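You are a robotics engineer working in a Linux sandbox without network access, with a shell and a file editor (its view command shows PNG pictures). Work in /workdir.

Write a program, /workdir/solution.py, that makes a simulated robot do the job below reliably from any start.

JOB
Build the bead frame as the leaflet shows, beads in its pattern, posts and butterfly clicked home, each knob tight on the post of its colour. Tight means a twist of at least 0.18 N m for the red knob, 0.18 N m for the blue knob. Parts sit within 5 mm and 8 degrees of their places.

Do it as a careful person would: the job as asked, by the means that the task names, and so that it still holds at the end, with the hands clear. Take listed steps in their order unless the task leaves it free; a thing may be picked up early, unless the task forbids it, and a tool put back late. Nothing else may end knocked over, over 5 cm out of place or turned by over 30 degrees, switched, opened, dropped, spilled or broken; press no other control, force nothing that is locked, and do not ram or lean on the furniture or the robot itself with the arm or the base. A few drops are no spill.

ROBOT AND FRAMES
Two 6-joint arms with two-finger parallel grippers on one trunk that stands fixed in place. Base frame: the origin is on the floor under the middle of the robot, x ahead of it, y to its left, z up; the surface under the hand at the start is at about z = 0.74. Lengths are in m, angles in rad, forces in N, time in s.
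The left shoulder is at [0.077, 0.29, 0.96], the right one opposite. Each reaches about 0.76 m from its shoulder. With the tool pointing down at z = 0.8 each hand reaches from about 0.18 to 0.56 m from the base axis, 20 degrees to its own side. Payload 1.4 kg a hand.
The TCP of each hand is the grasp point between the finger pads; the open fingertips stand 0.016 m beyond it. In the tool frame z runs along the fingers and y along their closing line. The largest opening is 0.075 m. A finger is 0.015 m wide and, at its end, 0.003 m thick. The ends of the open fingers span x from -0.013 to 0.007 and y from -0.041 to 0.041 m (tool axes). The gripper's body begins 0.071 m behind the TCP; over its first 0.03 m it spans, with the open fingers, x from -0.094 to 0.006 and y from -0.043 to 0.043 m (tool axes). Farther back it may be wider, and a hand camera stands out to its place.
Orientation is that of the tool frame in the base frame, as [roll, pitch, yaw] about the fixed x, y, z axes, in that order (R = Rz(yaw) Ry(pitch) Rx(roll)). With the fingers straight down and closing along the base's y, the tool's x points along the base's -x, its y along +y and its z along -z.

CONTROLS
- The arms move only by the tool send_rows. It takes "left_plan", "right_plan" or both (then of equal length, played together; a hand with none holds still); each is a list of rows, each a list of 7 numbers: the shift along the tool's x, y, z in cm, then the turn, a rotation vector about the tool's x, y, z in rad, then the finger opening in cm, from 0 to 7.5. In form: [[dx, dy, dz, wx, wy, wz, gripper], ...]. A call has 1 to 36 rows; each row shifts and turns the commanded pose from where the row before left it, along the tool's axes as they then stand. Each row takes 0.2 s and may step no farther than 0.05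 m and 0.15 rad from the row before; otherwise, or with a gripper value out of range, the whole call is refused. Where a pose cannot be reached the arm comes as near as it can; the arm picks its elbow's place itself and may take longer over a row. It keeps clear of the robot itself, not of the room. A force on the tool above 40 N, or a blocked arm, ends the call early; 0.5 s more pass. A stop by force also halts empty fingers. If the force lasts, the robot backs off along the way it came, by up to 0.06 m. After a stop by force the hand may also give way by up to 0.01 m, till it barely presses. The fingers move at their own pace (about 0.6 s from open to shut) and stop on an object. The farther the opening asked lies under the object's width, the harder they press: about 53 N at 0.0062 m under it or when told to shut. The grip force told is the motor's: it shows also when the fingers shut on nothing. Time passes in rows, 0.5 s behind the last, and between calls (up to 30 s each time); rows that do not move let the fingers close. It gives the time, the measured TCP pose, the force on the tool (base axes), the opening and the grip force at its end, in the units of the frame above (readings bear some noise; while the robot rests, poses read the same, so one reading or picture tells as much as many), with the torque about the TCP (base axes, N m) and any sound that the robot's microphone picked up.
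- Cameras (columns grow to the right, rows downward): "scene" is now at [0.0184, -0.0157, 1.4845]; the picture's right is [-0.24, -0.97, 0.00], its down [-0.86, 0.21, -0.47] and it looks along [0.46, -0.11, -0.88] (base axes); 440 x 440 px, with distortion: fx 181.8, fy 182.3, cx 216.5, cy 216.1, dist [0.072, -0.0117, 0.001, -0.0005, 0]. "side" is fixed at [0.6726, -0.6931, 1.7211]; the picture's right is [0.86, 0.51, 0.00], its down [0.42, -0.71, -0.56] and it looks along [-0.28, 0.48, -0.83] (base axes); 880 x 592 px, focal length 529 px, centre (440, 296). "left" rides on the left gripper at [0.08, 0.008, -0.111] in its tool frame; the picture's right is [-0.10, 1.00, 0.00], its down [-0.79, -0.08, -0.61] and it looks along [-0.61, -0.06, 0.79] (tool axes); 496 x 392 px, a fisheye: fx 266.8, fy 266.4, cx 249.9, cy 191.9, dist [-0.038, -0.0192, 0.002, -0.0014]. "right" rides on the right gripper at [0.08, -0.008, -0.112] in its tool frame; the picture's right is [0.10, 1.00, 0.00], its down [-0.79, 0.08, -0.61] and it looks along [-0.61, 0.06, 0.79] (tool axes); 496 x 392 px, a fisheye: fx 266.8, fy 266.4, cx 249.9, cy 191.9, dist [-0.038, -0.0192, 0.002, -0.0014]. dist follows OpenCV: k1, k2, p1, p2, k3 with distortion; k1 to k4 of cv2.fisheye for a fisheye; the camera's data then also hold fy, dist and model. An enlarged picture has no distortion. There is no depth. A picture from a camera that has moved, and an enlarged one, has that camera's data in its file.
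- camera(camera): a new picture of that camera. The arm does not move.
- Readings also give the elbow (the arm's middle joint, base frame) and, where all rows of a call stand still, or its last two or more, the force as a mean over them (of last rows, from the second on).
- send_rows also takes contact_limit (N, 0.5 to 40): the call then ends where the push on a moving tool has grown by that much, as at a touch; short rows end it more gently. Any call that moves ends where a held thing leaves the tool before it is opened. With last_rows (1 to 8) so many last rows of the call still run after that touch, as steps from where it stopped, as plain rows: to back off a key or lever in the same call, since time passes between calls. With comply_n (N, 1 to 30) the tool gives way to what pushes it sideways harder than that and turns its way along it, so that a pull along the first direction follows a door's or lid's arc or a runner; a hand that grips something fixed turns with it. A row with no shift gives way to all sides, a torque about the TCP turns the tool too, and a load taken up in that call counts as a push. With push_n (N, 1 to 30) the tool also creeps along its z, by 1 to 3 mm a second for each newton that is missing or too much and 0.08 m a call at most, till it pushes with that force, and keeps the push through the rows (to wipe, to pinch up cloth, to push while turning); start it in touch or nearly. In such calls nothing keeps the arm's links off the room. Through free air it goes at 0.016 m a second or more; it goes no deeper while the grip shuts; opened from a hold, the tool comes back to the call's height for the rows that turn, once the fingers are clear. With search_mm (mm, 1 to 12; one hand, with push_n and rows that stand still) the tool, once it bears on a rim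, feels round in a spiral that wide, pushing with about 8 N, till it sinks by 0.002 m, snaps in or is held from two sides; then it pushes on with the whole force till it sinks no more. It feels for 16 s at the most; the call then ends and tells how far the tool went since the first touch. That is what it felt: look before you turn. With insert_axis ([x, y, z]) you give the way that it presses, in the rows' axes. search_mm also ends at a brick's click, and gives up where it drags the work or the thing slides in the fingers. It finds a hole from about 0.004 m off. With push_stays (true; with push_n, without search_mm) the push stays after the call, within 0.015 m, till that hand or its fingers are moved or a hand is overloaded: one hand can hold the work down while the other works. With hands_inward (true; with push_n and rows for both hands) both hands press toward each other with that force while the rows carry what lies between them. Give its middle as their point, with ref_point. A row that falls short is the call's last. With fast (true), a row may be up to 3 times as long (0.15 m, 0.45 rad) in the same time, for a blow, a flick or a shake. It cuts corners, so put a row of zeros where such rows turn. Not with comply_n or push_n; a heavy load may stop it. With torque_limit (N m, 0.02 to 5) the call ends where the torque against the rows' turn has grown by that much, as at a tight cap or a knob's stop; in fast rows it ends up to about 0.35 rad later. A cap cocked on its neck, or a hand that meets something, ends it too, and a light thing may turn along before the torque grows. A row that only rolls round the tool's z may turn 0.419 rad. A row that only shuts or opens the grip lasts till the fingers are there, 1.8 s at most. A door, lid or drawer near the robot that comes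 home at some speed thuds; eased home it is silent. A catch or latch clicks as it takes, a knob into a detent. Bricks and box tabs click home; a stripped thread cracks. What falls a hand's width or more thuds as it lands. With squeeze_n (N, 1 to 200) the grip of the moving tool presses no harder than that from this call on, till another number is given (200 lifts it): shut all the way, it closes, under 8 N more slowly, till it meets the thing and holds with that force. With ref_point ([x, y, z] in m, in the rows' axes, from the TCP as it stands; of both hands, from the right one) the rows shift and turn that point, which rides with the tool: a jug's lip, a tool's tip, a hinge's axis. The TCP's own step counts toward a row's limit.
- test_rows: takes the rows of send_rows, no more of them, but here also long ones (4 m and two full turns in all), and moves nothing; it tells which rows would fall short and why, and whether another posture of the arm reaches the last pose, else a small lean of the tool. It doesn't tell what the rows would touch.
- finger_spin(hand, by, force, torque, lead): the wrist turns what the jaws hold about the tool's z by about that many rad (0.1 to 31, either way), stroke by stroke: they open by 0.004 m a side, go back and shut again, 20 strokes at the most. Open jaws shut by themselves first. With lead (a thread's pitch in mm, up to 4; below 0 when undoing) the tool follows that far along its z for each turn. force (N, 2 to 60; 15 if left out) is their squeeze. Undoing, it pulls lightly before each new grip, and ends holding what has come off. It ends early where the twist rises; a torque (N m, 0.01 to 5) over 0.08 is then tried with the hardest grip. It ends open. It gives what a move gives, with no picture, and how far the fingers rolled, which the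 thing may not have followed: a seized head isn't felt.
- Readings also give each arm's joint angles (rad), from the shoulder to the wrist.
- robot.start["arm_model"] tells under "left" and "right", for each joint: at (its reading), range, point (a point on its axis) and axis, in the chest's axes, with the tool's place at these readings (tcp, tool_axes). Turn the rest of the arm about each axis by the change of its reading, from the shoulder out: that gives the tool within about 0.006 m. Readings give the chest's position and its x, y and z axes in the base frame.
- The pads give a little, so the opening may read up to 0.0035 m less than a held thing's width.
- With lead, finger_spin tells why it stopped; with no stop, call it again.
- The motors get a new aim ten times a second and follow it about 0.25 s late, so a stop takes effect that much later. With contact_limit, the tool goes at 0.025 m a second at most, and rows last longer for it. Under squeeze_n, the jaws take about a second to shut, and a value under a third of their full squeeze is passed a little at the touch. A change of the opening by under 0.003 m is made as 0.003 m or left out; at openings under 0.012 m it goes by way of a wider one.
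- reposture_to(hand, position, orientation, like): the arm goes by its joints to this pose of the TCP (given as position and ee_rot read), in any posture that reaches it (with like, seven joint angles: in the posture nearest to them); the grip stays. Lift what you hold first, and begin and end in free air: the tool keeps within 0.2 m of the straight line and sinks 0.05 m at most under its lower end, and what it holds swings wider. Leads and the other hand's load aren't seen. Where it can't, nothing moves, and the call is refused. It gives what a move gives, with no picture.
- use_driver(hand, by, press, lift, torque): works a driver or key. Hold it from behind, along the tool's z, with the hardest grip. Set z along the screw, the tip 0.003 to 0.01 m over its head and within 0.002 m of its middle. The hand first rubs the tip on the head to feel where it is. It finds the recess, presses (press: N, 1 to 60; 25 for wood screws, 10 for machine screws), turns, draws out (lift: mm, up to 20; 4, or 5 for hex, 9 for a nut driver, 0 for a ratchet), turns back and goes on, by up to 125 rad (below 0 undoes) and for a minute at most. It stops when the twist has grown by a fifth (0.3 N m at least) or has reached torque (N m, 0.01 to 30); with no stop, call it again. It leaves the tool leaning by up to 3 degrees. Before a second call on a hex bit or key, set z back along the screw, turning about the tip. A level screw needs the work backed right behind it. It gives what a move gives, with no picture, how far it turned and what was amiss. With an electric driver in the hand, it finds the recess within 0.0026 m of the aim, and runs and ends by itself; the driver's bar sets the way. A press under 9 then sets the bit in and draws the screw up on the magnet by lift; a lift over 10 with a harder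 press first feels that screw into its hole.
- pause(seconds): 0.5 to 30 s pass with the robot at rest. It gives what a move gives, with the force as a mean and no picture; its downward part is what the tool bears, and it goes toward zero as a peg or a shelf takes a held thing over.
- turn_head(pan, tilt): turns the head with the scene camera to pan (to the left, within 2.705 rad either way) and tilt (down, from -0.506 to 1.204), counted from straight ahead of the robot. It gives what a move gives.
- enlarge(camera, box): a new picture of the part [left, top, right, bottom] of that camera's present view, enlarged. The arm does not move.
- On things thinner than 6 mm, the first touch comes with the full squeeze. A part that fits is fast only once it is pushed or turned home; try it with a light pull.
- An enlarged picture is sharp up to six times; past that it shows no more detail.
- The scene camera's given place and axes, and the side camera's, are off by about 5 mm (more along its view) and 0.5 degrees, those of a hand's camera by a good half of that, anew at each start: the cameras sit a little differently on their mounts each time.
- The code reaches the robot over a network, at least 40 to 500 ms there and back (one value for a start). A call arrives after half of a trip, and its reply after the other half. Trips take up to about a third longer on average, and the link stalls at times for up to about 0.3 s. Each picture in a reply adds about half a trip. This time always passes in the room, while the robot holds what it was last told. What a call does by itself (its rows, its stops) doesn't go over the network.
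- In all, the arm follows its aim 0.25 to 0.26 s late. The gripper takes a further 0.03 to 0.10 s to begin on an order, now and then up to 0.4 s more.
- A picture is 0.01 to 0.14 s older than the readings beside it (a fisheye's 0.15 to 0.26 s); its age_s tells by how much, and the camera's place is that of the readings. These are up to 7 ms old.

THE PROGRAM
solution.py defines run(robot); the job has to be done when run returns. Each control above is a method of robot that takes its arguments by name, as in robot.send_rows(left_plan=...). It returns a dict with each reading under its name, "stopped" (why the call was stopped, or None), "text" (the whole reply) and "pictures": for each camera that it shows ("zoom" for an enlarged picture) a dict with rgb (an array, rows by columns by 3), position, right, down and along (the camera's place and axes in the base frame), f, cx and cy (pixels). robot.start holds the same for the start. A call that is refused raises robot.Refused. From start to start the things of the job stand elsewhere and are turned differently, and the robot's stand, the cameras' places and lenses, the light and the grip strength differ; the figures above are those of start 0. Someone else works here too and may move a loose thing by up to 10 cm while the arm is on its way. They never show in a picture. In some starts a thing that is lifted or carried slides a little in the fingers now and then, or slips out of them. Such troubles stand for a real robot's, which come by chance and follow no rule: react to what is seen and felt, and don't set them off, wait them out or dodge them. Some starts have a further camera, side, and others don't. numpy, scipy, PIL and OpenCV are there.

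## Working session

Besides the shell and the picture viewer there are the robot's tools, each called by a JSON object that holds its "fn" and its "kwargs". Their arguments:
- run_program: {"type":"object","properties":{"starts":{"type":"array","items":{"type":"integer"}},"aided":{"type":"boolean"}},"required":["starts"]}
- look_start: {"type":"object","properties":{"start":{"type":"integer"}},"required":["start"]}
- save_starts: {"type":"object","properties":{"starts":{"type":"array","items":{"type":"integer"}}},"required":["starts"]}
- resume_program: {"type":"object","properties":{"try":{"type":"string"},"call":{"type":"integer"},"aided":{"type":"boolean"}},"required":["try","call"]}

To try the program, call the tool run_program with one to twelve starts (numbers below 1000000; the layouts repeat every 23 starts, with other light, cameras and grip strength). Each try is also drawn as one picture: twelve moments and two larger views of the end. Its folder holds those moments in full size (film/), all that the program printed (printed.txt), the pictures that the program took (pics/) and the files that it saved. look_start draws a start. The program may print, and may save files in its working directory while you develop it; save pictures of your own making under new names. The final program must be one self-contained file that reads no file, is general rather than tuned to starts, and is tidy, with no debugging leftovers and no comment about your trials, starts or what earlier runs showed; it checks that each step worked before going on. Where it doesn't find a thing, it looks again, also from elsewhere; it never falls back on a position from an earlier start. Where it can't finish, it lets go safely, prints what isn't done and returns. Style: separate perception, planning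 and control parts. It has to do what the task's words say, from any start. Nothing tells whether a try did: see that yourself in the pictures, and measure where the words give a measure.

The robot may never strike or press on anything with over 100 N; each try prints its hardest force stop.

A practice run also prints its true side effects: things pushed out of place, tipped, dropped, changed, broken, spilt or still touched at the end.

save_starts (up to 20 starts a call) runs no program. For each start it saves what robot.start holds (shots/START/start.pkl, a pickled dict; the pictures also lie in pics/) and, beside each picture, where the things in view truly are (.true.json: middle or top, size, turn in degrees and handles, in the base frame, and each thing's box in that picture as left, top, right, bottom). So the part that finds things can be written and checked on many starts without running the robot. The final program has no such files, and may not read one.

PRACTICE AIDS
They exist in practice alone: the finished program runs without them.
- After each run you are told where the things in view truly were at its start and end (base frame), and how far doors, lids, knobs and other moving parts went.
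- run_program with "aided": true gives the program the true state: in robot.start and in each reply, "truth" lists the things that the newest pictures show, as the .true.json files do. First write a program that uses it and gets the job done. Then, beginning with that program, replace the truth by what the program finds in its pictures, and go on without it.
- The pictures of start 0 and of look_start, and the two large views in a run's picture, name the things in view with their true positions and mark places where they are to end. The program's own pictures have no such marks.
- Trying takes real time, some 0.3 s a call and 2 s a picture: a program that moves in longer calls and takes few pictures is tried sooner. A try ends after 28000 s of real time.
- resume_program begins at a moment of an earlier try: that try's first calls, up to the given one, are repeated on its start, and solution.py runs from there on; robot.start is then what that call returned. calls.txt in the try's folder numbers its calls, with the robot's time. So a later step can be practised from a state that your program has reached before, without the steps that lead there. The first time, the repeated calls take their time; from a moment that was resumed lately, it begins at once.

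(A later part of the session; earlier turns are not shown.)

```bash
cd /workdir; cat src/e_survey.py; sed -n '/^\[83[0-9]\]/,/^\[89[6]\]/p' runs/030_start0/trace.txt | cut -c1-230
```

```text
# ======================================================================================
# Perception: finding the table, the leaflet and the parts in a view from above.
# ======================================================================================

CELL = 0.003
MAP_CORNER, MAP_SIZE = np.array([0.09, -1.02]), (280, 560)        # columns run along x, rows along y
LOOKING_DOWN = np.c_[-Y, -X, -Z]


def top_view(views, pixel=0.0012):
    """Joins views into one that looks straight down on the table."""
    eye = views[0].eye
    far = MAP_CORNER + np.array(MAP_SIZE) * CELL + (0.15, 0.1)
    size = tuple(int(n) for n in ((far - MAP_CORNER + (0, 0.1)) / pixel)[::-1])
    return stitch(views, LOOKING_DOWN, (eye[2] - TABLE) / pixel, ((far - eye[:2]) / pixel)[::-1], size)


def map_points(height):
    x, y = np.meshgrid(*(corner + CELL * np.arange(n) for corner, n in zip(MAP_CORNER, MAP_SIZE)))
    return np.stack([x, y, np.full(x.shape, height)], -1)


def level_map(view, image, height):
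    """The image, laid out on the level plane at this height."""
    return sample(image, view.pixels(map_points(height)))


def find_table(view):
    """The lowest and highest x and y of the table top: the stretch of even colour before the robot."""
    x, y = chroma(cv2.blur(level_map(view, view.rgb, TABLE), (3, 3)))
    points = map_points(TABLE)
    middle = (np.abs(points[..., 0] - 0.42) < 0.12) & (np.abs(points[..., 1] + 0.1) < 0.35)
    alike = np.hypot(x - np.median(x[middle]), y - np.median(y[middle])) < 0.022

    def longest(shares, corner):
        gain = np.r_[0, np.cumsum(shares - 0.35)]
        end = np.argmax(gain - np.minimum.accumulate(gain))
        return corner + CELL * np.argmin(gain[:end + 1]), corner + CELL * end

    across_table = longest(alike[:, middle.any(0)].mean(1), MAP_CORNER[1])
    rows = (points[:, 0, 1] > across_table[0]) & (points[:, 0, 1] < across_table[1])
    return np.array([longest(alike[rows].mean(0), MAP_CORNER[0]), across_table]).T


def rating(view, thing, others, fit):
    """From about 0 to 1: how well the thing at its pose explains the view."""
    colour, visible = colour_match(view, thing, others)
    return fit.support * min(1.0, colour / 0.8) * min(1.0, 0.5 + 1.5 * visible, fit.seen / 12) + 0.15 * (
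        hole_match(view, thing, others) - bool(thing.shape.holes)) / 2


def lying_doubt(pose, shape, place, yaw):
    return spread(pose, (place, place, 0.002), (0.01, 0.01, yaw), pivot=apply(pose, shape.centre))


def grounded(pose, guess, shape, eye):
    """A fitted pose, slid along the line of sight to the height of the guess, and with the guess's tilt."""
    centre, height = apply(pose, shape.centre), apply(guess, shape.centre)[2]
    axes = turn(Z * difference(pose, guess)[5])[:3, :3] @ guess[:3, :3]
    return frame(eye + (centre - eye) * (height - eye[2]) / (centre[2] - eye[2]), axes) @ frame(-shape.centre)


def guesses_on_table(view, kind, rests, known, table):
    """Poses on the table at which the kind's colour fills its footprint and ends around it."""
    shape, guesses = SHAPES[kind], []
    colour = shape.solids[0].colour
    covered = np.max([view.tint(other) for other in TINTS if other != colour], axis=0)
    evidence = np.maximum(view.tint(colour), 0.3 * covered)
    for body in bodies_of(known) + view.blinds:
        paint(view.size, view.silhouette(*body), 0.0 if body[1].colour in (colour, None) else 0.3, evidence)
    places = map_points(TABLE)[..., :2]
    on_table = ((places > table[0] - 0.01) & (places < table[1] + 0.01)).all(-1)
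    for rest in rests:
        corners = apply(rest, np.vstack([solid.corners for solid in shape.solids if solid.colour == colour]))
        low, high = corners[:, 2].min(), corners[:, 2].max()
        filled = np.min([level_map(view, evidence, TABLE + low + (high - low) * t) for t in (0.2, 0.5, 0.8)], axis=0)
        half = int(np.linalg.norm(corners[:, :2], axis=1).max() / CELL) + 5
        oblong = np.ptp(corners[:, 0]) > 1.5 * np.ptp(corners[:, 1])
        yaws = np.linspace(0, np.pi, min(2 * half, 60), endpoint=False) if oblong else np.zeros(1)
        merits = []
        for yaw in yaws:
            footprint = cv2.convexHull((apply(turn(Z * yaw), corners)[:, :2] / CELL + half).astype(np.float32))
            inside = paint(np.full(2, 2 * half + 1), footprint[:, 0], 1)
            rim = cv2.dilate(inside, np.ones((7, 7))) - cv2.dilate(inside, np.ones((3, 3)))
            merits.append(cv2.filter2D(filled, -1, inside / inside.sum() - rim / rim.sum(), borderType=cv2.BORDER_CONSTANT))
        merit = np.max(merits, axis=0) * on_table
        for _ in range(KIT[kind] + 2):
            row, column = np.unravel_index(np.argmax(merit), merit.shape)
            if merit[row, column] < 0.25:
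                break
            yaw = yaws[np.argmax([layer[row, column] for layer in merits])]
            if oblong:
                turns = (0, np.pi) if len(shape.twins) < 48 else (0,)
            elif rest[2, 2] ** 2 > 0.5:
                turns = np.arange(3 if shape.order < 24 else 1) * 120 * DEG / shape.order
            else:
                turns = np.arange(0, 180 if len(shape.twins) > shape.order else 360, 30) * DEG
            guesses += [flat(*places[row, column], yaw + extra) @ rest for extra in turns]
            cv2.circle(merit, (int(column), int(row)), max(8, half // 3), 0, -1)
    return guesses


def guesses_in_stands(view, kind, known):
    """Upright poses along the middle of the stands at which the kind's colour shows."""
    guesses = []
    for stand in (thing for thing in known if thing.kind == "stand"):
        poses = [stand.pose @ shift(x, 0, STAND_TOP - STAND_DEPTH[kind]) for x in np.arange(-0.09, 0.091, 0.005)]
        merits = np.array([colour_match(view, Thing(kind, pose))[0] for pose in poses])
        for _ in range(KIT[kind]):
            best = np.argmax(np.convolve(merits, (0.3, 1, 0.3), "same"))
            if merits[best] > 0.4:
                guesses.append(poses[best])
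            merits[max(0, best - 6):best + 7] = 0
    return guesses


def overlaps(thing, others):
    points = apply(thing.pose, thing.shape.skin)
    return any(solid.distance(apply(inverse(pose), points)).min() < -0.007 for pose, solid in bodies_of(others))


def find_kind(view, kind, count, known, table, fallen=False, least=0.5):
    """Up to count things of this kind in the view, other than the known ones; with fallen, in any rest."""
    shape, others, rated = SHAPES[kind], bodies_of(known), []
    rests = [rest for rest in shape.rests if fallen or lean(rest) == 0]
    guesses = [(pose, known) for pose in guesses_on_table(view, kind, rests, known, table)]
    if kind in STAND_DEPTH:
        guesses += [(pose, [thing for thing in known if thing.kind != "stand"]) for pose in guesses_in_stands(view, kind, known)]
    for pose, apart in guesses:
        fit = fit_outline([view], shape.solids, pose, lying_doubt(pose, shape, 0.005, 0.3), others, 4.0)
        thing = Thing(kind, fit.pose)
        if fit.support > 0.3 and not overlaps(thing, apart):
            thing.merit = rating(view, thing, others, fit) + 0.05 * (lean(pose) == 0)
            thing.pose = grounded(fit.pose, pose, shape, view.eye)
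            rated.append(thing)
    found = []
    for thing in sorted(rated, key=lambda thing: -thing.merit):
        if thing.merit > least and len(found) < count and not overlaps(thing, found) and all(
                np.linalg.norm(thing.centre - other.centre) > 0.012 for other in found):
            found.append(thing)
    return found


def still_there(view, thing, others):
    """Whether the view does not speak against a known thing; it is measured anew if it shows well."""
    shape, others = thing.shape, bodies_of(others)
    fit = fit_outline([view], shape.solids, thing.pose, lying_doubt(thing.pose, shape, 0.004, 0.1), others, 5.0)
    colour, visible = colour_match(view, thing, others)
    if rating(view, Thing(thing.kind, fit.pose), others, fit) > 0.55 and visible > 0.5:
        thing.pose = grounded(fit.pose, thing.pose, shape, view.eye)
        return True
    return visible < 0.15 or colour > 0.6 and (fit.support > 0.45 or fit.seen < 12)


def find_frame(view, solids, pose, others):
    """The pose of the base, with the solids built on it, where it may have been pushed some way; or None."""
    starts = [pose @ turn(Z * angle * DEG) for angle in (0, 12, -12, 24, -24, 36, -36)]
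    best = None
    for start, place in [(pose, 0.004)] + [(start, 0.04) for start in starts]:
        fit = locate(view, solids, start, spread(start, (place, place, 0.001), (0.002, 0.002, 0.12)), others)
        best = fit if best is None or fit.support > best.support else best
        if best.support > 0.75:
            break
    return best.pose if best.support > 0.5 else None


def find_kit(view, known, table, fallen=False):
    """The known things, and as many of the kit's other parts as the view shows."""
    things = list(known)
    for least in (0.35, 0.5):
        for kind, count in KIT.items():
            things = [thing for thing in things if thing in known or thing.kind != kind or thing.merit > 0.8]
            missing = count - sum(thing.kind == kind for thing in things)
            if missing:
                things += find_kind(view, kind, missing, things, table, fallen, least if kind == "stand" else 0.5)
    return things


# Marks that every leaflet has, in millimetres from its upper left corner: (left, top, right, bottom, darkness).
LEAFLET_MARKS = (
    [(13, 6, 90, 24, 0.55), (100, 6, 196, 24, 0.55), (263, 205, 344, 214, 0.35), (268, 243, 405, 263, 0.55),
     (272, 223, 291, 283, 0.75), (381, 223, 401, 283, 0.75), (146, 214, 155, 259, 0.8), (214, 224, 223, 269, 0.8),
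     (163, 231, 206, 262, 0.55), (176, 212, 193, 224, 0.6), (47, 236, 69, 253, 0.6)]
    + [(x, y, x + 7, y + 14, 0.6) for x in (10, 111, 212, 313) for y in (31, 118)] + [(10, 205, 17, 219, 0.6)]
    + [(8, y - 1, 412, y + 1, 0.2) for y in (30, 116, 203, 290)]
    + [(x - 1, 30, x + 1, y, 0.2) for x, y in ((8.5, 290), (109, 290), (210, 203), (311, 203), (411.5, 290))]
    + [(259.5, 203, 261.5, 290, 0.2)])
LEAFLET_BARS = [((15, 71), (102, 86), 11), ((143, 222), (225, 233), 9), ((140, 261), (228, 273), 11),
                ((230, 143), (290, 152), 7)]
# Where the beads are drawn, by layer and rod: in the finished frame, and in the step that adds them.
LEAFLET_BEADS = np.array([[[(168.5, 256.5), (184.5, 259.5), (200.5, 262.0)],
                           [(168.5, 248.0), (184.5, 250.5), (200.5, 253.0)],
                           [(168.5, 239.0), (184.5, 241.0), (200.5, 243.5)]],
                          [[(244.5, 69.0), (260.0, 72.0), (276.0, 74.0)],
                           [(346.0, 61.0), (361.5, 63.0), (377.0, 66.0)],
                           [(43.5, 146.0), (58.0, 147.0), (72.5, 149.0)]]])


def leaflet_template():
    ink = np.zeros((297, 420), np.float32)
    for left, top, right, bottom, darkness in LEAFLET_MARKS:
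        ink[int(top):int(bottom), int(left):int(right)] = darkness
    for start, end, thickness in LEAFLET_BARS:
        cv2.line(ink, start, end, 0.7, thickness)
    return ink


def sheet_picture(view, image, pose, step, margin=0.0):
    """The image on the leaflet's plane, step metres to the pixel, with a margin at either side."""
    corner = (0, SHEET[0] / 2 + margin - step / 2, SHEET[1] - step / 2, 1)
    plane = (inverse(view.pose) @ pose @ SHEET_POSE)[:3] @ np.c_[(0, -step, 0, 0), (0, 0, -step, 0), corner]
    size = round((SHEET[0] + 2 * margin) / step), round(SHEET[1] / step)
    return cv2.warpPerspective(image, view.lens @ plane, size, flags=cv2.INTER_LINEAR | cv2.WARP_INVERSE_MAP)


def ink_of(view, width):
    """How much darker each pixel is than the paper around it."""
    grey = view.rgb.mean(2)
    paper = cv2.morphologyEx(grey, cv2.MORPH_CLOSE, np.ones((width, width)))
    return 1 - (grey + 1) / (paper + 1)


def find_leaflet(view):
    """The leaflet's pose, and how well its print matches there."""
    ink = ink_of(view, int(0.04 * view.focal))
    blurred = cv2.GaussianBlur(ink, (0, 0), 0.002 * view.focal)
    template = cv2.resize(leaflet_template(), (70, 50), interpolation=cv2.INTER_AREA)
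    best = (-1, None)
    for yaw, distance in itertools.product(np.arange(-32, 33, 4) * DEG, np.arange(0.45, 0.86, 0.008)):
        pose = turn(Z * yaw) @ flat(distance, 0, 0)
        strip = sheet_picture(view, blurred, pose, 0.006, 0.6)
        strip[:, ::2] += 0.03                                   # so that blank stretches match nothing
        match = cv2.matchTemplate(strip, template, cv2.TM_CCOEFF_NORMED)[0]
        if match.max() > best[0]:
            best = match.max(), pose @ shift(y=0.6 - 0.006 * np.argmax(match))
    return best[1], best[0]


def read_pattern(view, pose):
    """The kinds of the beads by layer and rod, or None if the print is unclear; also the refined pose."""
    template = cv2.GaussianBlur(leaflet_template(), (0, 0), 1.5)
    ink = cv2.GaussianBlur(ink_of(view, int(0.04 * view.focal)), (0, 0), 0.0012 * view.focal)

    def placed(step):
        return nudged(pose, np.r_[step[:3], 0, 0, step[3] * 4])

    def mismatch(step):
        seen = sheet_picture(view, ink, placed(step), 0.001)
        return np.r_[(seen - template)[::2, ::2].ravel(), 100 * step[2]]

    pose = placed(least_squares(lambda x: mismatch(x - 1), np.ones(4), diff_step=5e-4, max_nfev=15, x_scale=0.01).x - 1)
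    sheet = sheet_picture(view, view.rgb, pose, 0.001)
    votes = np.zeros(LEAFLET_BEADS.shape[:3] + (3,))
    for index in np.ndindex(*votes.shape[:3]):
        u, v = np.round(LEAFLET_BEADS[index]).astype(int)
        around = sheet[v - 25:v + 26, u - 25:u + 26].reshape(-1, 3)
        paper = around[around.sum(1) > np.percentile(around.sum(1), 80)].mean(0) + 1
        x, y = chroma(sheet[v - 2:v + 3, u - 3:u + 4] / paper * 150)
        for k, hue in enumerate(np.array([-3, 42, 135]) * DEG):
            votes[index][k] = np.mean((np.cos(np.arctan2(y, x) - hue) > np.cos((22, 22, 45)[k] * DEG)) * (np.hypot(x, y) > 0.06))
    votes = votes.sum(0)
    kinds = np.array(list(BEAD_COLOURS))[votes.argmax(-1)]
    ranked = np.sort(votes, -1)
    clear = (ranked[..., 2] - ranked[..., 1]).min() > 0.4 and all((kinds == kind).sum() == 3 for kind in BEAD_COLOURS)
    return (kinds.tolist() if clear else None), pose
[830] left at [0.2851 0.1426 0.9626] read-cmd (-0.2 0.7 -2.4 | -0.2 -0.1 0.2) trim (1.1 -0.4 2.1 | 0.3 -0.1 0.3) F [2.5, -1.3, 0.1] M [0.02, -0.01, 0.1] w 0.0504  
[831] left at [0.2794 0.1423 0.9615] read-cmd (-0.9 0.6 -1.6 | -0.4 0.0 -0.6) trim (1.1 -0.4 2.1 | 0.3 -0.1 0.3) F [4.0, -1.7, 2.0] M [0.02, 0.05, -0.06] w 0.0504  
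[834] left at [0.2793 0.1423 0.9614] read-cmd (-1.0 -0.2 -0.9 | -0.3 0.1 -0.4) trim (1.1 -0.4 2.1 | 0.3 -0.1 0.3) F [3.5, -1.0, 1.1] M [0.06, -0.04, -0.06] w 0.0504  
[835] left at [0.2795 0.1422 0.9603] read-cmd (-0.8 -0.3 -2.0 | -0.3 -0.0 -0.2) trim (1.0 -0.0 1.4 | 0.3 -0.1 0.4) F [-0.1, 0.5, 0.1] M [-0.08, -0.05, 0.01] w 0.0324  
< truncated lines 270-322 >
... 0.7 0.0 | 0.3 -0.2 -0.0) F [3.4, 2.4, 10.8] M [0.01, -0.05, 0.03] w 0.0334 PUSH 
[929] right at [ 0.1729 -0.115   0.9729] read-cmd (-0.8 -1.4 -0.0 | -0.3 0.1 0.2) trim (-0.3 0.7 0.0 | 0.3 -0.2 -0.0) F [3.4, 2.6, 11.0] M [-0.02, -0.05, 0.06] w 0.0334 PUSH 
[930] right at [ 0.1745 -0.1121  0.9736] read-cmd (-0.6 0.2 1.6 | 0.1 0.5 0.7) trim (-0.3 0.7 0.0 | 0.3 -0.2 -0.0) F [0.4, -0.7, 2.1] M [-0.05, -0.14, 0.09] w 0.0334 PUSH 
[931] right at [ 0.1739 -0.1122  0.9725] read-cmd (-1.2 0.1 -1.1 | 0.1 0.4 0.6) trim (-0.3 0.7 0.0 | 0.3 -0.2 -0.0) F [3.3, 1.5, 1.7] M [0.03, 0.06, 0.06] w 0.0504  
[932] right at [ 0.1755 -0.1138  0.9676] read-cmd (0.5 1.5 -0.9 | 0.1 -0.2 -0.1) trim (-0.3 0.7 0.0 | 0.3 -0.2 -0.0) F [1.5, 2.8, 1.3] M [0.06, -0.01, -0.06] w 0.0504  
[935] right at [ 0.1764 -0.114   0.9675] read-cmd (0.2 0.9 -2.1 | 0.1 -0.0 0.1) trim (-0.3 0.7 0.0 | 0.3 -0.2 -0.0) F [-1.2, 0.4, -1.2] M [0.02, -0.02, -0.05] w 0.0504  
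[936] right at [ 0.1762 -0.1161  0.9682] read-cmd (0.0 -1.2 -1.4 | -0.4 0.2 -0.1) trim (-0.2 -0.2 1.3 | 0.1 -0.1 -0.1) F [-1.0, 3.8, 1.5] M [-0.08, -0.06, 0.0] w 0.0331  
[937] right at [ 0.175  -0.1123  0.9701] read-cmd (-1.4 0.4 -4.2 | 0.5 0.4 0.7) trim (-0.2 -0.2 1.3 | 0.1 -0.1 -0.1) F [1.4, -3.1, 5.8] M [-0.03, -0.11, 0.07] w 0.0329 PUSH 
[938] right at [ 0.175  -0.1131  0.969 ] read-cmd (-1.4 -0.4 -1.1 | 0.0 0.2 0.6) trim (-0.2 -0.2 0.0 | 0.1 -0.1 -0.1) F [-0.2, -0.4, 0.8] M [0.05, 0.02, 0.05] w 0.0499  
[939] right at [ 0.1764 -0.1141  0.9682] read-cmd (0.2 1.6 -1.4 | 0.1 -0.1 -0.3) trim (-0.2 -0.2 0.0 | 0.1 -0.1 -0.1) F [1.6, 2.2, 1.5] M [0.04, -0.02, -0.03] w 0.0499  
[942] right at [ 0.1764 -0.1156  0.9667] read-cmd (0.0 -0.0 -2.0 | -0.1 0.0 -0.0) trim (-0.2 -0.2 0.0 | 0.1 -0.1 -0.1) F [0.7, 3.0, 1.6] M [-0.02, 0.05, 0.02] w 0.0499  
[943] right at [ 0.1766 -0.1156  0.9666] read-cmd (0.2 -0.0 -2.1 | -0.1 0.0 -0.0) trim (-0.1 -0.0 1.2 | 0.1 -0.0 -0.0) F [-2.0, -1.9, -1.0] M [0.22, -0.15, 0.04] w 0.0329  
[944] right at [ 0.1749 -0.1117  0.9689] read-cmd (-1.8 0.7 -4.4 | 0.5 0.5 1.1) trim (-0.1 -0.0 1.2 | 0.1 -0.0 -0.0) F [2.6, 0.2, 6.2] M [-0.1, -0.05, 0.08] w 0.0324 PUSH 
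[945] right at [ 0.1754 -0.112   0.9684] read-cmd (-1.3 0.3 -0.5 | 0.1 0.3 0.7) trim (-0.1 -0.0 0.0 | 0.1 -0.0 -0.0) F [-0.3, -1.3, 1.7] M [0.01, 0.08, 0.06] w 0.0506  
[946] right at [ 0.1768 -0.1142  0.9674] read-cmd (0.3 1.2 -1.3 | -0.0 -0.0 -0.3) trim (-0.1 -0.0 0.0 | 0.1 -0.0 -0.0) F [2.0, 4.4, 2.5] M [0.02, -0.01, -0.05] w 0.0506  
[949] right at [ 0.1766 -0.1149  0.9663] read-cmd (-0.3 0.2 -1.5 | -0.1 0.0 -0.1) trim (-0.1 -0.0 0.0 | 0.1 -0.0 -0.0) F [0.3, 1.3, 1.4] M [0.0, 0.0, 0.01] w 0.0506  
[950] right at [ 0.1767 -0.1156  0.9664] read-cmd (-0.2 -0.5 -1.4 | -0.4 0.0 0.1) trim (0.2 -0.1 0.9 | 0.1 -0.0 0.0) F [-0.6, -3.2, 0.2] M [0.23, -0.16, 0.04] w 0.0322  
[951] right at [ 0.175  -0.1112  0.9682] read-cmd (-2.4 1.1 -4.0 | 0.7 0.6 1.2) trim (0.2 -0.1 0.9 | 0.1 -0.0 0.0) F [-0.8, 0.0, 4.7] M [0.14, -0.4, 0.04] w 0.0315 PUSH 
[952] right at [ 0.176  -0.1124  0.9663] read-cmd (-1.4 -0.2 -1.9 | 0.0 0.4 0.6) trim (0.2 -0.1 0.0 | 0.1 -0.0 0.0) F [-0.5, -0.8, -0.3] M [0.01, 0.03, 0.03] w 0.0495  
[953] right at [ 0.1769 -0.1141  0.9659] read-cmd (-0.3 1.2 -1.9 | 0.0 -0.1 -0.3) trim (0.2 -0.1 0.0 | 0.1 -0.0 0.0) F [2.1, 2.1, 2.0] M [0.0, 0.0, -0.05] w 0.0495  
[956] right at [ 0.1764 -0.1151  0.965 ] read-cmd (-0.4 0.2 -2.2 | -0.2 -0.0 -0.0) trim (0.2 -0.1 0.0 | 0.1 -0.0 0.0) F [1.4, 3.5, 1.6] M [0.0, 0.05, -0.06] w 0.0495  
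[957] right at [ 0.1762 -0.1154  0.9649] read-cmd (-0.6 -0.1 -2.3 | -0.3 0.0 -0.1) trim (0.3 -0.1 1.3 | 0.2 -0.0 0.0) F [-0.5, 0.0, 0.5] M [0.31, -0.14, 0.03] w 0.0315  
[958] right at [ 0.1755 -0.1119  0.9667] read-cmd (-1.7 0.5 -5.3 | 0.6 0.4 1.2) trim (0.3 -0.1 1.3 | 0.2 -0.0 0.0) F [0.1, 0.3, 6.1] M [-0.07, -0.57, 0.08] w 0.0315 PUSH 
[959] right at [ 0.175  -0.1123  0.9654] read-cmd (-2.2 -0.0 -1.3 | 0.2 0.3 0.8) trim (0.3 -0.1 0.0 | 0.2 -0.0 0.0) F [1.6, 2.2, 2.0] M [0.0, 0.0, 0.06] w 0.0504  
[960] right at [ 0.1762 -0.1141  0.9658] read-cmd (-0.8 1.2 -1.4 | -0.0 -0.1 -0.2) trim (0.3 -0.1 0.0 | 0.2 -0.0 0.0) F [1.2, 3.1, 1.4] M [0.01, 0.0, -0.05] w 0.0504  
[963] right at [ 0.1768 -0.115   0.9647] read-cmd (-0.4 0.3 -1.5 | -0.2 0.0 -0.0) trim (0.3 -0.1 0.0 | 0.2 -0.0 0.0) F [-0.3, 1.6, 3.0] M [-0.01, 0.03, -0.01] w 0.0504  
[964] right at [ 0.1764 -0.1156  0.9645] read-cmd (-0.8 -0.3 -1.7 | -0.4 0.1 -0.1) trim (0.4 -0.2 0.9 | 0.2 -0.0 0.0) F [1.2, 2.4, 4.0] M [0.06, 0.03, 0.01] w 0.0315  
[965] right at [ 0.1764 -0.1119  0.9683] read-cmd (-1.1 0.5 -2.4 | 0.3 0.3 1.4) trim (0.4 -0.2 0.9 | 0.2 -0.0 0.0) F [2.5, 2.3, -0.9] M [0.42, -0.21, 0.05] w 0.0315  
[966] right at [ 0.1763 -0.1118  0.9682] read-cmd (-1.2 0.6 -2.5 | 0.1 0.5 0.4) trim (0.4 -0.2 0.9 | 0.2 -0.0 0.0) F [2.6, 1.3, 0.2] M [0.05, -0.03, 0.07] w 0.0504  
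[967] right at [ 0.1769 -0.114   0.9654] read-cmd (-0.4 1.4 -1.8 | 0.0 -0.0 -0.1) trim (0.4 -0.2 0.9 | 0.2 -0.0 0.0) F [0.6, 1.9, 1.8] M [0.05, -0.02, -0.06] w 0.0504  
[970] right at [ 0.1783 -0.1156  0.9644] read-cmd (-0.7 0.8 -2.4 | -0.1 0.0 -0.0) trim (0.4 -0.2 0.9 | 0.2 -0.0 0.0) F [0.4, 2.5, 1.5] M [0.01, -0.01, -0.05] w 0.0504  
[971] right at [ 0.1779 -0.1164  0.9644] read-cmd (-1.1 0.0 -2.4 | -0.2 0.0 -0.1) trim (0.6 -0.5 1.8 | 0.2 -0.0 0.0) F [-0.3, -0.4, 1.0] M [0.06, -0.04, -0.01] w 0.0315  
[972] right at [ 0.1783 -0.1138  0.9678] read-cmd (-1.1 -0.0 -3.3 | 1.0 -0.0 19.6) trim (0.6 -0.5 1.8 | 0.2 -0.0 0.0) F [-3.3, -3.3, 0.3] M [0.45, -0.19, -0.08] w 0.0315  STOP
[973] right at [ 0.1783 -0.1137  0.9677] read-cmd (0.0 0.1 -0.1 | 0.0 0.0 0.0) trim (0.0 0.0 0.0 | 0.0 0.0 0.0) F [0.1, 0.0, -1.3] M [-0.01, -0.04, -0.02] w 0.0504  
[974] right at [ 0.1782 -0.1148  0.9664] read-cmd (-0.4 1.4 0.6 | -0.1 -0.0 -0.4) trim (0.0 0.0 0.0 | 0.0 0.0 0.0) F [2.1, 2.3, 1.1] M [0.03, -0.03, -0.07] w 0.0504  
[977] right at [ 0.1796 -0.1174  0.9655] read-cmd (-0.6 0.4 0.7 | -0.1 -0.0 -0.2) trim (0.0 0.0 0.0 | 0.0 0.0 0.0) F [-0.2, 3.2, 2.0] M [0.0, 0.01, -0.06] w 0.0504  
[978] right at [ 0.1799 -0.1184  0.9655] read-cmd (-0.3 -0.6 0.7 | -0.4 0.0 -0.3) trim (0.4 -0.2 -0.4 | 0.1 0.0 0.1) F [-0.3, 1.7, 0.4] M [0.04, -0.08, -0.05] w 0.0336  
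[979] right at [ 0.1794 -0.1146  0.9677] read-cmd (-1.5 0.5 -0.1 | 0.1 0.2 0.8) trim (0.4 -0.2 -0.4 | 0.1 0.0 0.1) F [1.0, 1.8, 0.1] M [0.31, -0.13, 0.11] w 0.0336  
[980] right at [ 0.1801 -0.1143  0.9687] read-cmd (-0.8 0.8 0.9 | 0.1 0.2 0.4) trim (0.4 -0.2 -0.4 | 0.1 0.0 0.1) F [-2.0, -1.9, -1.6] M [0.06, 0.02, 0.03] w 0.0497  
[981] right at [ 0.1806 -0.1169  0.9646] read-cmd (-0.0 1.2 0.2 | 0.1 -0.1 -0.5) trim (0.4 -0.2 -0.4 | 0.1 0.0 0.1) F [1.4, 1.5, 0.9] M [0.02, -0.01, -0.01] w 0.0497  
[984] right at [ 0.1814 -0.1173  0.9641] read-cmd (-0.4 0.9 0.6 | -0.1 -0.1 -0.1) trim (0.4 -0.2 -0.4 | 0.1 0.0 0.1) F [-0.5, 0.4, 1.3] M [0.0, 0.02, -0.04] w 0.0497  
[985] right at [ 0.1814 -0.1191  0.9638] read-cmd (-0.4 -0.9 0.3 | -0.2 0.0 -0.3) trim (0.4 -0.6 -0.5 | 0.1 0.0 0.1) F [-4.1, -1.1, 0.2] M [-0.09, -0.16, 0.0] w 0.0336  
[986] right at [ 0.1819 -0.1157  0.9667] read-cmd (-0.2 -0.1 -0.3 | -0.2 0.1 0.6) trim (0.4 -0.6 -0.5 | 0.1 0.0 0.1) F [3.7, 2.7, -1.2] M [0.05, -0.13, 0.1] w 0.0336  
[987] right at [ 0.182  -0.1157  0.9667] read-cmd (-0.1 -0.1 -0.3 | -0.1 0.0 0.6) trim (0.4 -0.6 -0.5 | 0.1 0.0 0.1) F [0.7, 0.1, -2.8] M [0.02, -0.01, 0.1] w 0.0506  
[988] right at [ 0.1816 -0.1177  0.9643] read-cmd (-0.2 0.8 0.8 | -0.1 -0.2 -0.6) trim (0.4 -0.6 -0.5 | 0.1 0.0 0.1) F [-0.1, 2.3, 0.6] M [0.06, -0.01, -0.07] w 0.0506  
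[991] right at [ 0.1839 -0.1193  0.9637] read-cmd (-0.7 0.4 1.0 | -0.1 -0.1 -0.3) trim (0.4 -0.6 -0.5 | 0.1 0.0 0.1) F [0.9, 3.5, 0.4] M [0.04, -0.02, 0.01] w 0.0506  
[992] right at [ 0.1841 -0.1197  0.9637] read-cmd (-0.5 0.0 1.0 | -0.2 -0.1 -0.4) trim (0.6 -0.5 -0.8 | 0.1 0.1 0.2) F [-2.8, -0.3, -0.9] M [0.13, -0.18, 0.01] w 0.0334  
[993] right at [ 0.1839 -0.1167  0.9662] read-cmd (-1.2 -0.0 0.3 | 0.0 0.3 0.8) trim (0.6 -0.5 -0.8 | 0.1 0.1 0.2) F [-3.1, 0.0, -2.4] M [0.13, -0.04, 0.15] w 0.0334  
[994] right at [ 0.1837 -0.1163  0.9666] read-cmd (-1.4 0.4 0.7 | 0.3 0.2 0.2) trim (0.6 -0.5 -0.8 | 0.1 0.1 0.2) F [2.4, 2.1, 1.3] M [0.04, 0.06, 0.05] w 0.0504  
[995] right at [ 0.1848 -0.1184  0.9633] read-cmd (0.1 1.2 0.9 | 0.0 -0.1 -0.4) trim (0.6 -0.5 -0.8 | 0.1 0.1 0.2) F [0.7, 3.0, 0.6] M [0.02, 0.03, -0.03] w 0.0504  
[998] right at [ 0.1863 -0.1193  0.9625] read-cmd (-0.1 1.1 0.9 | -0.1 -0.0 -0.2) trim (0.6 -0.5 -0.8 | 0.1 0.1 0.2) F [0.1, 1.5, 0.3] M [0.0, 0.0, -0.05] w 0.0504  
[999] right at [ 0.1856 -0.1202  0.9624] read-cmd (-0.8 0.2 0.8 | -0.2 0.1 -0.2) trim (0.3 -0.8 -0.8 | 0.1 0.0 0.2) F [-2.5, -3.1, 0.4] M [0.26, -0.26, 0.08] w 0.0334  
[1000] right at [ 0.1851 -0.1216  0.963 ] read-cmd (-1.3 -3.7 -2.1 | -8.9 2.0 -172.8) trim (0.3 -0.8 -0.8 | 0.1 0.0 0.2) F [0.5, 3.5, 1.8] M [0.02, -0.12, -0.13] w 0.0331  STOP
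[1001] right at [ 0.1855 -0.1214  0.9629] read-cmd (-0.3 -1.6 -0.3 | -0.3 0.3 2.5) trim (0.0 0.0 0.0 | 0.0 0.0 0.0) F [-4.8, -3.6, -0.3] M [0.17, -0.39, 0.29] w 0.0331  
[1002] right at [ 0.1853 -0.1214  0.963 ] read-cmd (-0.5 -1.7 -0.3 | -0.2 0.3 3.4) trim (0.0 0.0 0.0 | 0.0 0.0 0.0) F [-4.2, -2.4, 0.8] M [-0.09, -0.21, 0.35] w 0.0331  
[1003] right at [ 0.1849 -0.1211  0.9631] read-cmd (-0.9 -1.4 -0.3 | -0.4 0.3 3.8) trim (0.0 0.0 0.0 | 0.0 0.0 0.0) F [-3.9, -2.4, -0.3] M [0.11, -0.26, 0.48] w 0.0331  
[1004] right at [ 0.1851 -0.1212  0.9631] read-cmd (-0.7 -1.6 -0.4 | -0.2 0.4 4.1) trim (0.0 0.0 0.0 | 0.0 0.0 0.0) F [-4.4, -1.5, 0.0] M [-0.05, -0.25, 0.48] w 0.0331  
[1005] right at [ 0.1848 -0.1209  0.9632] read-cmd (-1.0 -1.3 -0.3 | -0.0 0.2 1.7) trim (0.0 0.0 0.0 | 0.0 0.0 0.0) F [-2.5, -3.6, -1.9] M [-0.04, 0.08, 0.08] w 0.0501  
[1006] right at [ 0.1849 -0.1222  0.9981] read-cmd (-0.0 -0.7 -1.1 | 0.0 0.1 0.7) trim (0.0 0.0 0.0 | 0.0 0.0 0.0) F [0.0, 0.1, -3.6] M [0.05, -0.02, -0.09] w 0.0501  
[1012] right at [ 0.185  -0.1218  0.9986] read-cmd (0.1 -0.3 -0.6 | 0.1 0.0 1.0) trim (0.0 0.0 0.0 | 0.0 0.0 0.0) F [-0.7, -1.6, -1.1] M [0.04, -0.01, -0.01] w 0.0331  
[1013] right at [ 0.502  -0.5675  0.8694] read-cmd (0.0 0.2 1.5 | 0.1 -0.0 0.5) trim (0.0 0.0 0.0 | 0.0 0.0 0.0) F [-10.4, 5.4, -0.5] M [-0.02, -0.01, 0.0] w 0.0331  
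[1016] right at [ 0.5014 -0.5725  0.8573] read-cmd (-0.3 1.8 2.2 | 0.2 -0.0 0.5) trim (0.0 0.0 0.0 | 0.0 0.0 0.0) F [-4.1, 2.8, -0.1] M [0.02, 0.03, 0.03] w 0.0331  
[1019] right at [ 0.5014 -0.5801  0.8418] read-cmd (1.3 2.1 2.2 | -0.1 -0.2 0.4) trim (0.2 -1.1 -1.3 | -0.1 0.0 -0.5) F [-7.1, 4.4, 0.0] M [0.08, 0.06, -0.02] w 0.0331  
[1020] right at [ 0.5    -0.5867  0.8266] read-cmd (1.6 1.4 1.6 | -0.0 -0.1 -0.1) trim (-0.7 -1.7 -1.8 | -0.0 0.1 -0.4) F [-9.1, 5.4, -0.3] M [0.0, -0.02, -0.04] w 0.0331  
[1021] right at [ 0.4972 -0.592   0.8135] read-cmd (0.3 1.2 2.3 | -0.1 -0.0 -0.2) trim (-1.2 -1.5 -1.7 | -0.0 0.1 0.0) F [1.2, 0.1, 0.4] M [0.02, 0.02, -0.02] w 0.0331  
[1022] right at [ 0.4971 -0.5975  0.7985] read-cmd (0.4 0.8 1.8 | -0.3 0.1 -0.3) trim (-0.6 -1.4 -2.1 | 0.1 0.0 0.1) F [-10.7, 7.5, -0.2] M [-0.07, 0.0, -0.03] w 0.0331  
[1023] right at [ 0.497  -0.5973  0.798 ] read-cmd (0.3 1.0 1.3 | -0.2 0.2 -0.0) trim (-0.5 -1.0 -1.9 | 0.2 -0.1 0.2) F [4.7, -1.7, 1.8] M [0.01, 0.03, -0.03] w 0.0129  
[1024] right at [ 0.4965 -0.5964  0.8249] read-cmd (0.1 1.0 -2.0 | -0.3 0.3 -0.2) trim (-0.5 -1.0 -1.9 | 0.2 -0.1 0.2) F [2.5, -1.6, -1.5] M [-0.05, -0.05, -0.04] w 0.0129  
[1025] right at [0.2333 0.0064 1.0121] read-cmd (-1.7 -0.4 3.8 | 0.5 -0.3 -0.4) trim (0.0 0.0 0.0 | 0.0 0.0 0.0) F [1.2, 4.7, 2.3] M [0.04, -0.05, -0.03] w 0.0129  
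[1029] right at [0.2309 0.0027 1.0057] read-cmd (-2.4 -3.1 3.5 | -0.1 0.1 -0.0) trim (0.0 0.0 0.0 | 0.0 0.0 0.0) F [1.8, 4.6, 1.4] M [-0.07, 0.03, -0.09] w 0.0129  
[1030] right at [0.2324 0.0056 1.0003] read-cmd (-2.3 -3.1 5.3 | 0.0 -0.1 -0.0) trim (1.4 2.8 -3.2 | 0.1 -0.0 0.0) F [0.1, 1.3, 1.3] M [-0.06, 0.01, -0.06] w 0.0129  
[1034] right at [0.2336 0.0054 0.9943] read-cmd (-2.5 -3.3 5.0 | -0.1 -0.1 0.0) trim (2.0 3.0 -4.5 | 0.0 0.0 0.0) F [-0.7, 0.8, 1.6] M [-0.06, 0.02, -0.06] w 0.0129  
[1038] right at [0.2348 0.0059 0.9911] read-cmd (-2.2 -2.9 4.2 | -0.2 -0.4 0.0) trim (2.4 3.2 -4.8 | 0.1 0.1 -0.0) F [1.0, 1.6, 1.9] M [-0.07, 0.05, -0.02] w 0.0129  
[1042] right at [0.234  0.0057 0.979 ] read-cmd (-3.0 -3.1 -7.9 | -0.1 -0.4 0.0) trim (2.3 3.1 -4.4 | 0.2 0.3 -0.0) F [0.6, 1.5, 9.6] M [-0.18, 0.06, 0.0] w 0.0129 PUSH 
[1043] right at [0.2338 0.0059 0.9791] read-cmd (-3.2 -3.1 0.1 | -0.1 -0.4 0.0) trim (2.3 3.1 0.0 | 0.2 0.3 -0.0) F [-0.5, -0.7, 5.8] M [-0.07, 0.01, 0.02] w 0.0129 PUSH 
[1044] right at [0.2346 0.007  0.9934] read-cmd (-1.4 -1.6 -2.2 | 0.1 -0.4 0.1) trim (2.3 3.1 0.0 | 0.2 0.3 -0.0) F [-1.3, -2.3, -3.1] M [0.03, -0.07, 0.01] w 0.0129  
[1047] right at [0.2363 0.0104 0.9959] read-cmd (-1.4 -1.4 -1.8 | 0.4 -0.6 0.1) trim (2.3 3.1 0.0 | 0.2 0.3 -0.0) F [-3.3, -3.7, -2.7] M [-0.01, -0.09, -0.05] w 0.0129  
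[1048] right at [0.2354 0.0087 0.9936] read-cmd (-1.9 -2.3 -1.2 | 0.4 -0.5 0.1) trim (1.8 2.2 1.1 | -0.3 0.4 -0.1) F [1.3, 1.0, 1.8] M [0.0, -0.04, 0.02] w 0.0129  
[1052] right at [0.2345 0.0075 0.9893] read-cmd (-2.7 -3.7 -1.7 | 0.1 -0.3 0.2) trim (1.9 2.3 1.2 | -0.4 0.4 -0.1) F [-1.9, -3.3, -1.4] M [0.0, 0.08, 0.04] w 0.0129  
[1056] right at [0.2344 0.0095 0.9875] read-cmd (-3.1 -3.0 -1.4 | -0.0 -0.3 0.3) trim (2.4 3.2 1.5 | -0.2 0.4 -0.1) F [0.1, -0.5, 1.4] M [-0.04, 0.01, 0.02] w 0.0129  
[1059] right at [0.2347 0.0091 0.969 ] read-cmd (-2.8 -3.4 -19.9 | -0.0 -0.3 0.3) trim (2.8 3.1 1.5 | -0.1 0.3 -0.2) F [-0.8, -2.1, 7.4] M [-0.08, -0.09, 0.0] w 0.0129 PUSH 
[1060] right at [0.2347 0.0091 0.969 ] read-cmd (-2.8 -3.8 -0.0 | -0.0 -0.3 0.3) trim (2.8 3.1 0.0 | -0.1 0.3 -0.2) F [-2.1, -3.0, 5.8] M [-0.11, -0.05, 0.04] w 0.0129 PUSH 
[1061] right at [0.2345 0.009  0.9685] read-cmd (-3.0 -3.9 -0.5 | 0.1 -0.4 0.2) trim (2.8 3.1 0.0 | -0.1 0.3 -0.2) F [0.2, 0.4, 13.8] M [-0.29, 0.02, 0.02] w 0.0129 PUSH 
[1062] right at [0.2342 0.0091 0.9678] read-cmd (-3.3 -3.8 -0.7 | 0.3 -0.5 0.2) trim (2.8 3.1 0.0 | -0.1 0.3 -0.2) F [0.4, -0.6, 18.1] M [-0.29, 0.04, 0.04] w 0.0129 PUSH 
[1063] right at [0.2344 0.009  0.9661] read-cmd (-3.1 -4.0 -1.7 | 0.5 -0.6 0.1) trim (2.8 3.1 0.0 | -0.1 0.3 -0.2) F [-2.2, -3.4, 24.0] M [-0.35, -0.03, 0.04] w 0.0129 PUSH 
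[1064] right at [0.2342 0.0093 0.9682] read-cmd (-3.3 -3.7 2.1 | -0.0 -0.3 0.3) trim (2.8 3.1 0.0 | -0.1 0.3 -0.2) F [-1.2, -3.0, 4.0] M [0.15, -0.24, 0.02] w 0.0129 PUSH 
[1065] right at [0.2353 0.0095 0.9667] read-cmd (-2.2 -3.4 -1.5 | 0.2 -0.3 0.2) trim (2.8 3.1 0.0 | -0.1 0.3 -0.2) F [-0.6, 0.4, 1.4] M [-0.08, 0.03, -0.02] w 0.0248  
[1066] right at [ 0.2284 -0.0093  1.018 ] read-cmd (-2.4 -1.7 -4.8 | 0.2 -0.5 0.0) trim (2.8 3.1 0.0 | -0.1 0.3 -0.2) F [0.9, 1.0, -2.0] M [0.07, -0.08, -0.02] w 0.0248  
[1071] right at [ 0.0621 -0.5181  1.0284] read-cmd (3.0 -2.4 2.9 | -0.3 0.2 0.7) trim (0.0 0.0 0.0 | 0.0 0.0 0.0) F [-0.1, -1.6, 1.1] M [-0.04, -0.01, 0.03] w 0.0248  
```

```bash
cd /workdir; awk -F'[][]' '$2>=829 && $2<=896' runs/030_start0/trace.txt | sed 's/trim ([^)]*)//' | cut -c1-170; grep -n "^8[3-5][0-9]\b" runs/030_start0/calls.txt | head -5 | cut -c1-200; ls runs/030_start0 | head -20
```

```text
[829] left at [0.2851 0.1429 0.962 ] read-cmd (-0.2 1.0 -3.0 | 0.0 0.0 0.7)  F [0.3, 1.9, -0.6] M [-0.45, -0.13, 0.09] w 0.0315  
[830] left at [0.2851 0.1426 0.9626] read-cmd (-0.2 0.7 -2.4 | -0.2 -0.1 0.2)  F [2.5, -1.3, 0.1] M [0.02, -0.01, 0.1] w 0.0504  
[831] left at [0.2794 0.1423 0.9615] read-cmd (-0.9 0.6 -1.6 | -0.4 0.0 -0.6)  F [4.0, -1.7, 2.0] M [0.02, 0.05, -0.06] w 0.0504  
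[834] left at [0.2793 0.1423 0.9614] read-cmd (-1.0 -0.2 -0.9 | -0.3 0.1 -0.4)  F [3.5, -1.0, 1.1] M [0.06, -0.04, -0.06] w 0.0504  
[835] left at [0.2795 0.1422 0.9603] read-cmd (-0.8 -0.3 -2.0 | -0.3 -0.0 -0.2)  F [-0.1, 0.5, 0.1] M [-0.08, -0.05, 0.01] w 0.0324  
[836] left at [0.2845 0.1437 0.9619] read-cmd (-0.7 0.7 -1.7 | -0.4 -0.0 3.1)  F [2.2, -5.6, 1.9] M [0.25, -0.01, 0.49] w 0.0317  
[837] left at [0.2844 0.1429 0.9615] read-cmd (-0.8 -0.1 -2.1 | -0.5 0.1 0.5)  F [2.8, -3.4, 1.1] M [-0.02, 0.0, 0.03] w 0.0497  
[838] left at [0.2796 0.1426 0.9597] read-cmd (-0.6 -0.2 -1.9 | -0.4 -0.0 -0.5)  F [4.3, -2.5, 1.9] M [0.01, 0.01, -0.07] w 0.0497  
[841] left at [0.277  0.1408 0.9597] read-cmd (-0.8 0.4 -1.6 | -0.3 -0.0 -0.4)  F [4.0, -1.2, 1.9] M [0.01, 0.0, -0.05] w 0.0497  
[842] left at [0.2773 0.1409 0.9595] read-cmd (-0.5 0.5 -1.8 | -0.3 -0.0 -0.1)  F [-1.0, 0.7, 0.1] M [-0.03, 0.04, 0.05] w 0.0329  
[843] left at [0.295  0.1367 0.9616] read-cmd (12.4 -3.5 -1.7 | -2.2 -6.4 121.3)  F [1.0, -0.3, 0.0] M [-0.01, 0.02, 0.05] w 0.0  STOP
[844] left at [0.2874 0.1372 0.9632] read-cmd (7.2 -4.9 -0.2 | -1.0 -1.7 0.4)  F [-0.5, 1.4, 2.8] M [-0.07, -0.05, 0.04] w 0.0  
[845] left at [0.2871 0.1368 0.9632] read-cmd (6.8 -5.3 -0.3 | -1.2 -1.6 0.5)  F [2.9, -0.7, 4.2] M [-0.02, 0.01, 0.09] w 0.0  
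[846] left at [0.2872 0.1367 0.9631] read-cmd (6.7 -5.4 -0.4 | -1.5 -1.5 0.5)  F [2.2, -1.1, 2.8] M [-0.05, -0.02, 0.08] w 0.0  
[847] left at [0.2872 0.1364 0.9634] read-cmd (6.6 -5.7 -0.2 | -1.6 -1.5 0.4)  F [4.9, -3.3, 3.0] M [0.0, -0.05, 0.08] w 0.0  
[848] left at [0.2773 0.1449 0.9648] read-cmd (-3.3 2.8 1.2 | 0.5 1.1 -0.1)  F [-2.1, 3.3, -0.6] M [0.03, -0.07, 0.01] w 0.0506  
[849] left at [0.2722 0.1423 0.9614] read-cmd (-4.6 1.8 1.4 | 0.4 1.4 -0.3)  F [3.5, -2.0, 1.2] M [-0.04, -0.01, -0.05] w 0.0506  
[852] left at [0.2675 0.1453 0.9613] read-cmd (-4.9 1.0 1.1 | 0.3 1.3 0.0)  F [3.7, -1.7, 1.5] M [-0.01, 0.0, -0.03] w 0.0506  
[853] left at [0.2702 0.1436 0.9621] read-cmd (-2.2 -0.7 1.9 | -0.1 0.6 -0.4)  F [-1.6, 0.7, 0.2] M [-0.05, 0.03, -0.12] w 0.0322  
[854] left at [0.2749 0.1416 0.9619] read-cmd (-6.9 -2.3 0.3 | -3.3 5.4 -148.0)  F [2.4, -0.2, 0.7] M [0.01, 0.26, -0.09] w 0.0315  STOP
[855] left at [0.2744 0.1417 0.9617] read-cmd (1.9 -2.8 1.1 | -0.6 -0.0 3.0)  F [3.7, -3.7, 2.8] M [0.01, 0.33, 0.35] w 0.0315  
[856] left at [0.2754 0.1414 0.9617] read-cmd (2.9 -3.2 1.0 | -0.6 -0.1 5.6)  F [2.4, -3.0, 4.9] M [0.26, 0.11, 0.85] w 0.0315  
[857] left at [0.2726 0.1443 0.9613] read-cmd (0.1 -0.3 0.6 | -0.1 -0.1 0.6)  F [-3.3, 1.4, -2.6] M [-0.07, -0.03, 0.08] w 0.0506  
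[858] left at [0.2717 0.1451 0.9968] read-cmd (-0.8 0.5 -0.5 | 0.2 0.1 0.0)  F [-3.7, 3.3, -2.3] M [-0.07, -0.06, -0.01] w 0.0506  
[860] left at [0.3101 0.1036 1.0106] read-cmd (0.0 2.1 0.1 | 0.5 0.1 0.4)  F [-3.7, 3.5, -3.8] M [0.04, 0.0, 0.07] w 0.0506  
[862] left at [0.2871 0.1214 1.0211] read-cmd (1.0 -3.5 -0.1 | -0.8 0.3 -0.6)  F [3.1, -1.8, 0.6] M [-0.06, 0.01, -0.03] w 0.0506  
[865] left at [0.2922 0.2309 0.9891] read-cmd (-0.9 1.6 1.2 | 0.6 -0.3 0.3)  F [3.0, -2.4, 3.1] M [0.07, 0.04, 0.1] w 0.0506  
[867] left at [0.2916 0.2314 0.99  ] read-cmd (-0.7 0.4 0.8 | 0.3 -0.4 -0.2)  F [2.5, -0.2, 1.3] M [-0.03, 0.02, -0.01] w 0.0506  
[868] left at [0.0508 0.511  1.0212] read-cmd (0.6 0.5 -1.2 | 0.2 -0.3 -0.2)  F [-0.2, 1.7, 1.7] M [-0.01, -0.05, -0.06] w 0.0506  
[877] left at [0.0505 0.5102 1.021 ] read-cmd (0.3 -0.3 -1.4 | 0.1 -0.2 0.0)  F [0.3, 1.9, 0.7] M [0.01, -0.05, -0.02] w 0.0506  
[878] left at [0.2715 0.146  0.9924] read-cmd (-1.0 1.2 1.7 | -0.3 0.2 -0.1)  F [-2.5, 1.5, -0.5] M [-0.04, 0.04, -0.05] w 0.0506  
[881] left at [0.2744 0.1457 0.9838] read-cmd (-0.2 0.6 2.4 | -0.2 0.1 0.1)  F [-1.8, -0.8, 2.0] M [0.05, 0.02, 0.08] w 0.0506  
[882] left at [0.2773 0.1445 0.9712] read-cmd (-0.3 1.0 1.8 | -0.3 0.3 0.3)  F [0.0, -1.0, 2.1] M [0.0, 0.08, 0.02] w 0.0506  
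[883] left at [0.2804 0.1421 0.9611] read-cmd (-0.3 0.2 2.5 | -0.3 0.2 0.3)  F [-0.6, -0.4, 2.5] M [-0.01, 0.07, 0.02] w 0.0506  
[884] left at [0.2815 0.142  0.9587] read-cmd (0.9 0.1 1.1 | -0.2 0.4 -0.2)  F [3.2, -0.9, 1.7] M [-0.03, 0.06, -0.05] w 0.0506  
[887] left at [0.2768 0.1416 0.9586] read-cmd (0.9 -0.4 1.0 | -0.2 0.3 0.1)  F [3.2, -0.2, 0.7] M [-0.02, 0.02, -0.03] w 0.0506  
[888] left at [0.2765 0.1417 0.9586] read-cmd (0.6 -0.3 1.0 | -0.3 0.4 0.1)  F [1.2, -0.5, -0.2] M [-0.03, -0.09, 0.0] w 0.0324  
[889] left at [0.2781 0.1421 0.9589] read-cmd (-2.1 -0.4 -1.2 | -3.6 6.5 -147.1)  F [4.0, -1.7, 0.1] M [0.15, 0.1, -0.28] w 0.0315  STOP
[890] left at [0.2779 0.1416 0.959 ] read-cmd (2.1 -1.0 -1.1 | 0.1 -0.3 2.9)  F [-2.7, 2.6, -5.1] M [-0.3, 0.06, 0.35] w 0.0315  
[891] left at [0.2807 0.1398 0.9591] read-cmd (4.9 -2.9 -1.1 | 0.1 -0.6 5.0)  F [-3.6, 1.5, -5.0] M [-0.25, 0.04, 0.66] w 0.0315  
[892] left at [0.2763 0.1419 0.96  ] read-cmd (0.5 -0.8 -0.2 | 0.4 0.1 1.4)  F [-1.1, 1.2, -2.4] M [0.0, -0.06, 0.08] w 0.0504  
[893] left at [0.2765 0.142  0.9968] read-cmd (0.1 0.0 0.8 | 0.0 -0.0 0.3)  F [-2.6, 0.7, -3.4] M [0.0, -0.04, -0.02] w 0.0504  
830:830 1191.7 s send_rows
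831:831 1199.1 s send_rows
832:832 1199.3 s enlarge
833:833 1199.7 s enlarge
834:834 1200.8 s send_rows
calls.txt
ck0896.pkl
ck1011.pkl
ck1070.pkl
f0723_redknob.jpg
f0726_redknob.jpg
f0734_redknob.jpg
f0740_redknob.jpg
f0745_redknob.jpg
f0748_redknob.jpg
f0757_redknob.jpg
f0758_base.jpg
f0767_redknob.jpg
f0778_redknob.jpg
f0785_redknob.jpg
f0792_redknob.jpg
f0799_redknob.jpg
f0806_redknob.jpg
f0812_redknob.jpg
f0819_redknob.jpg
```

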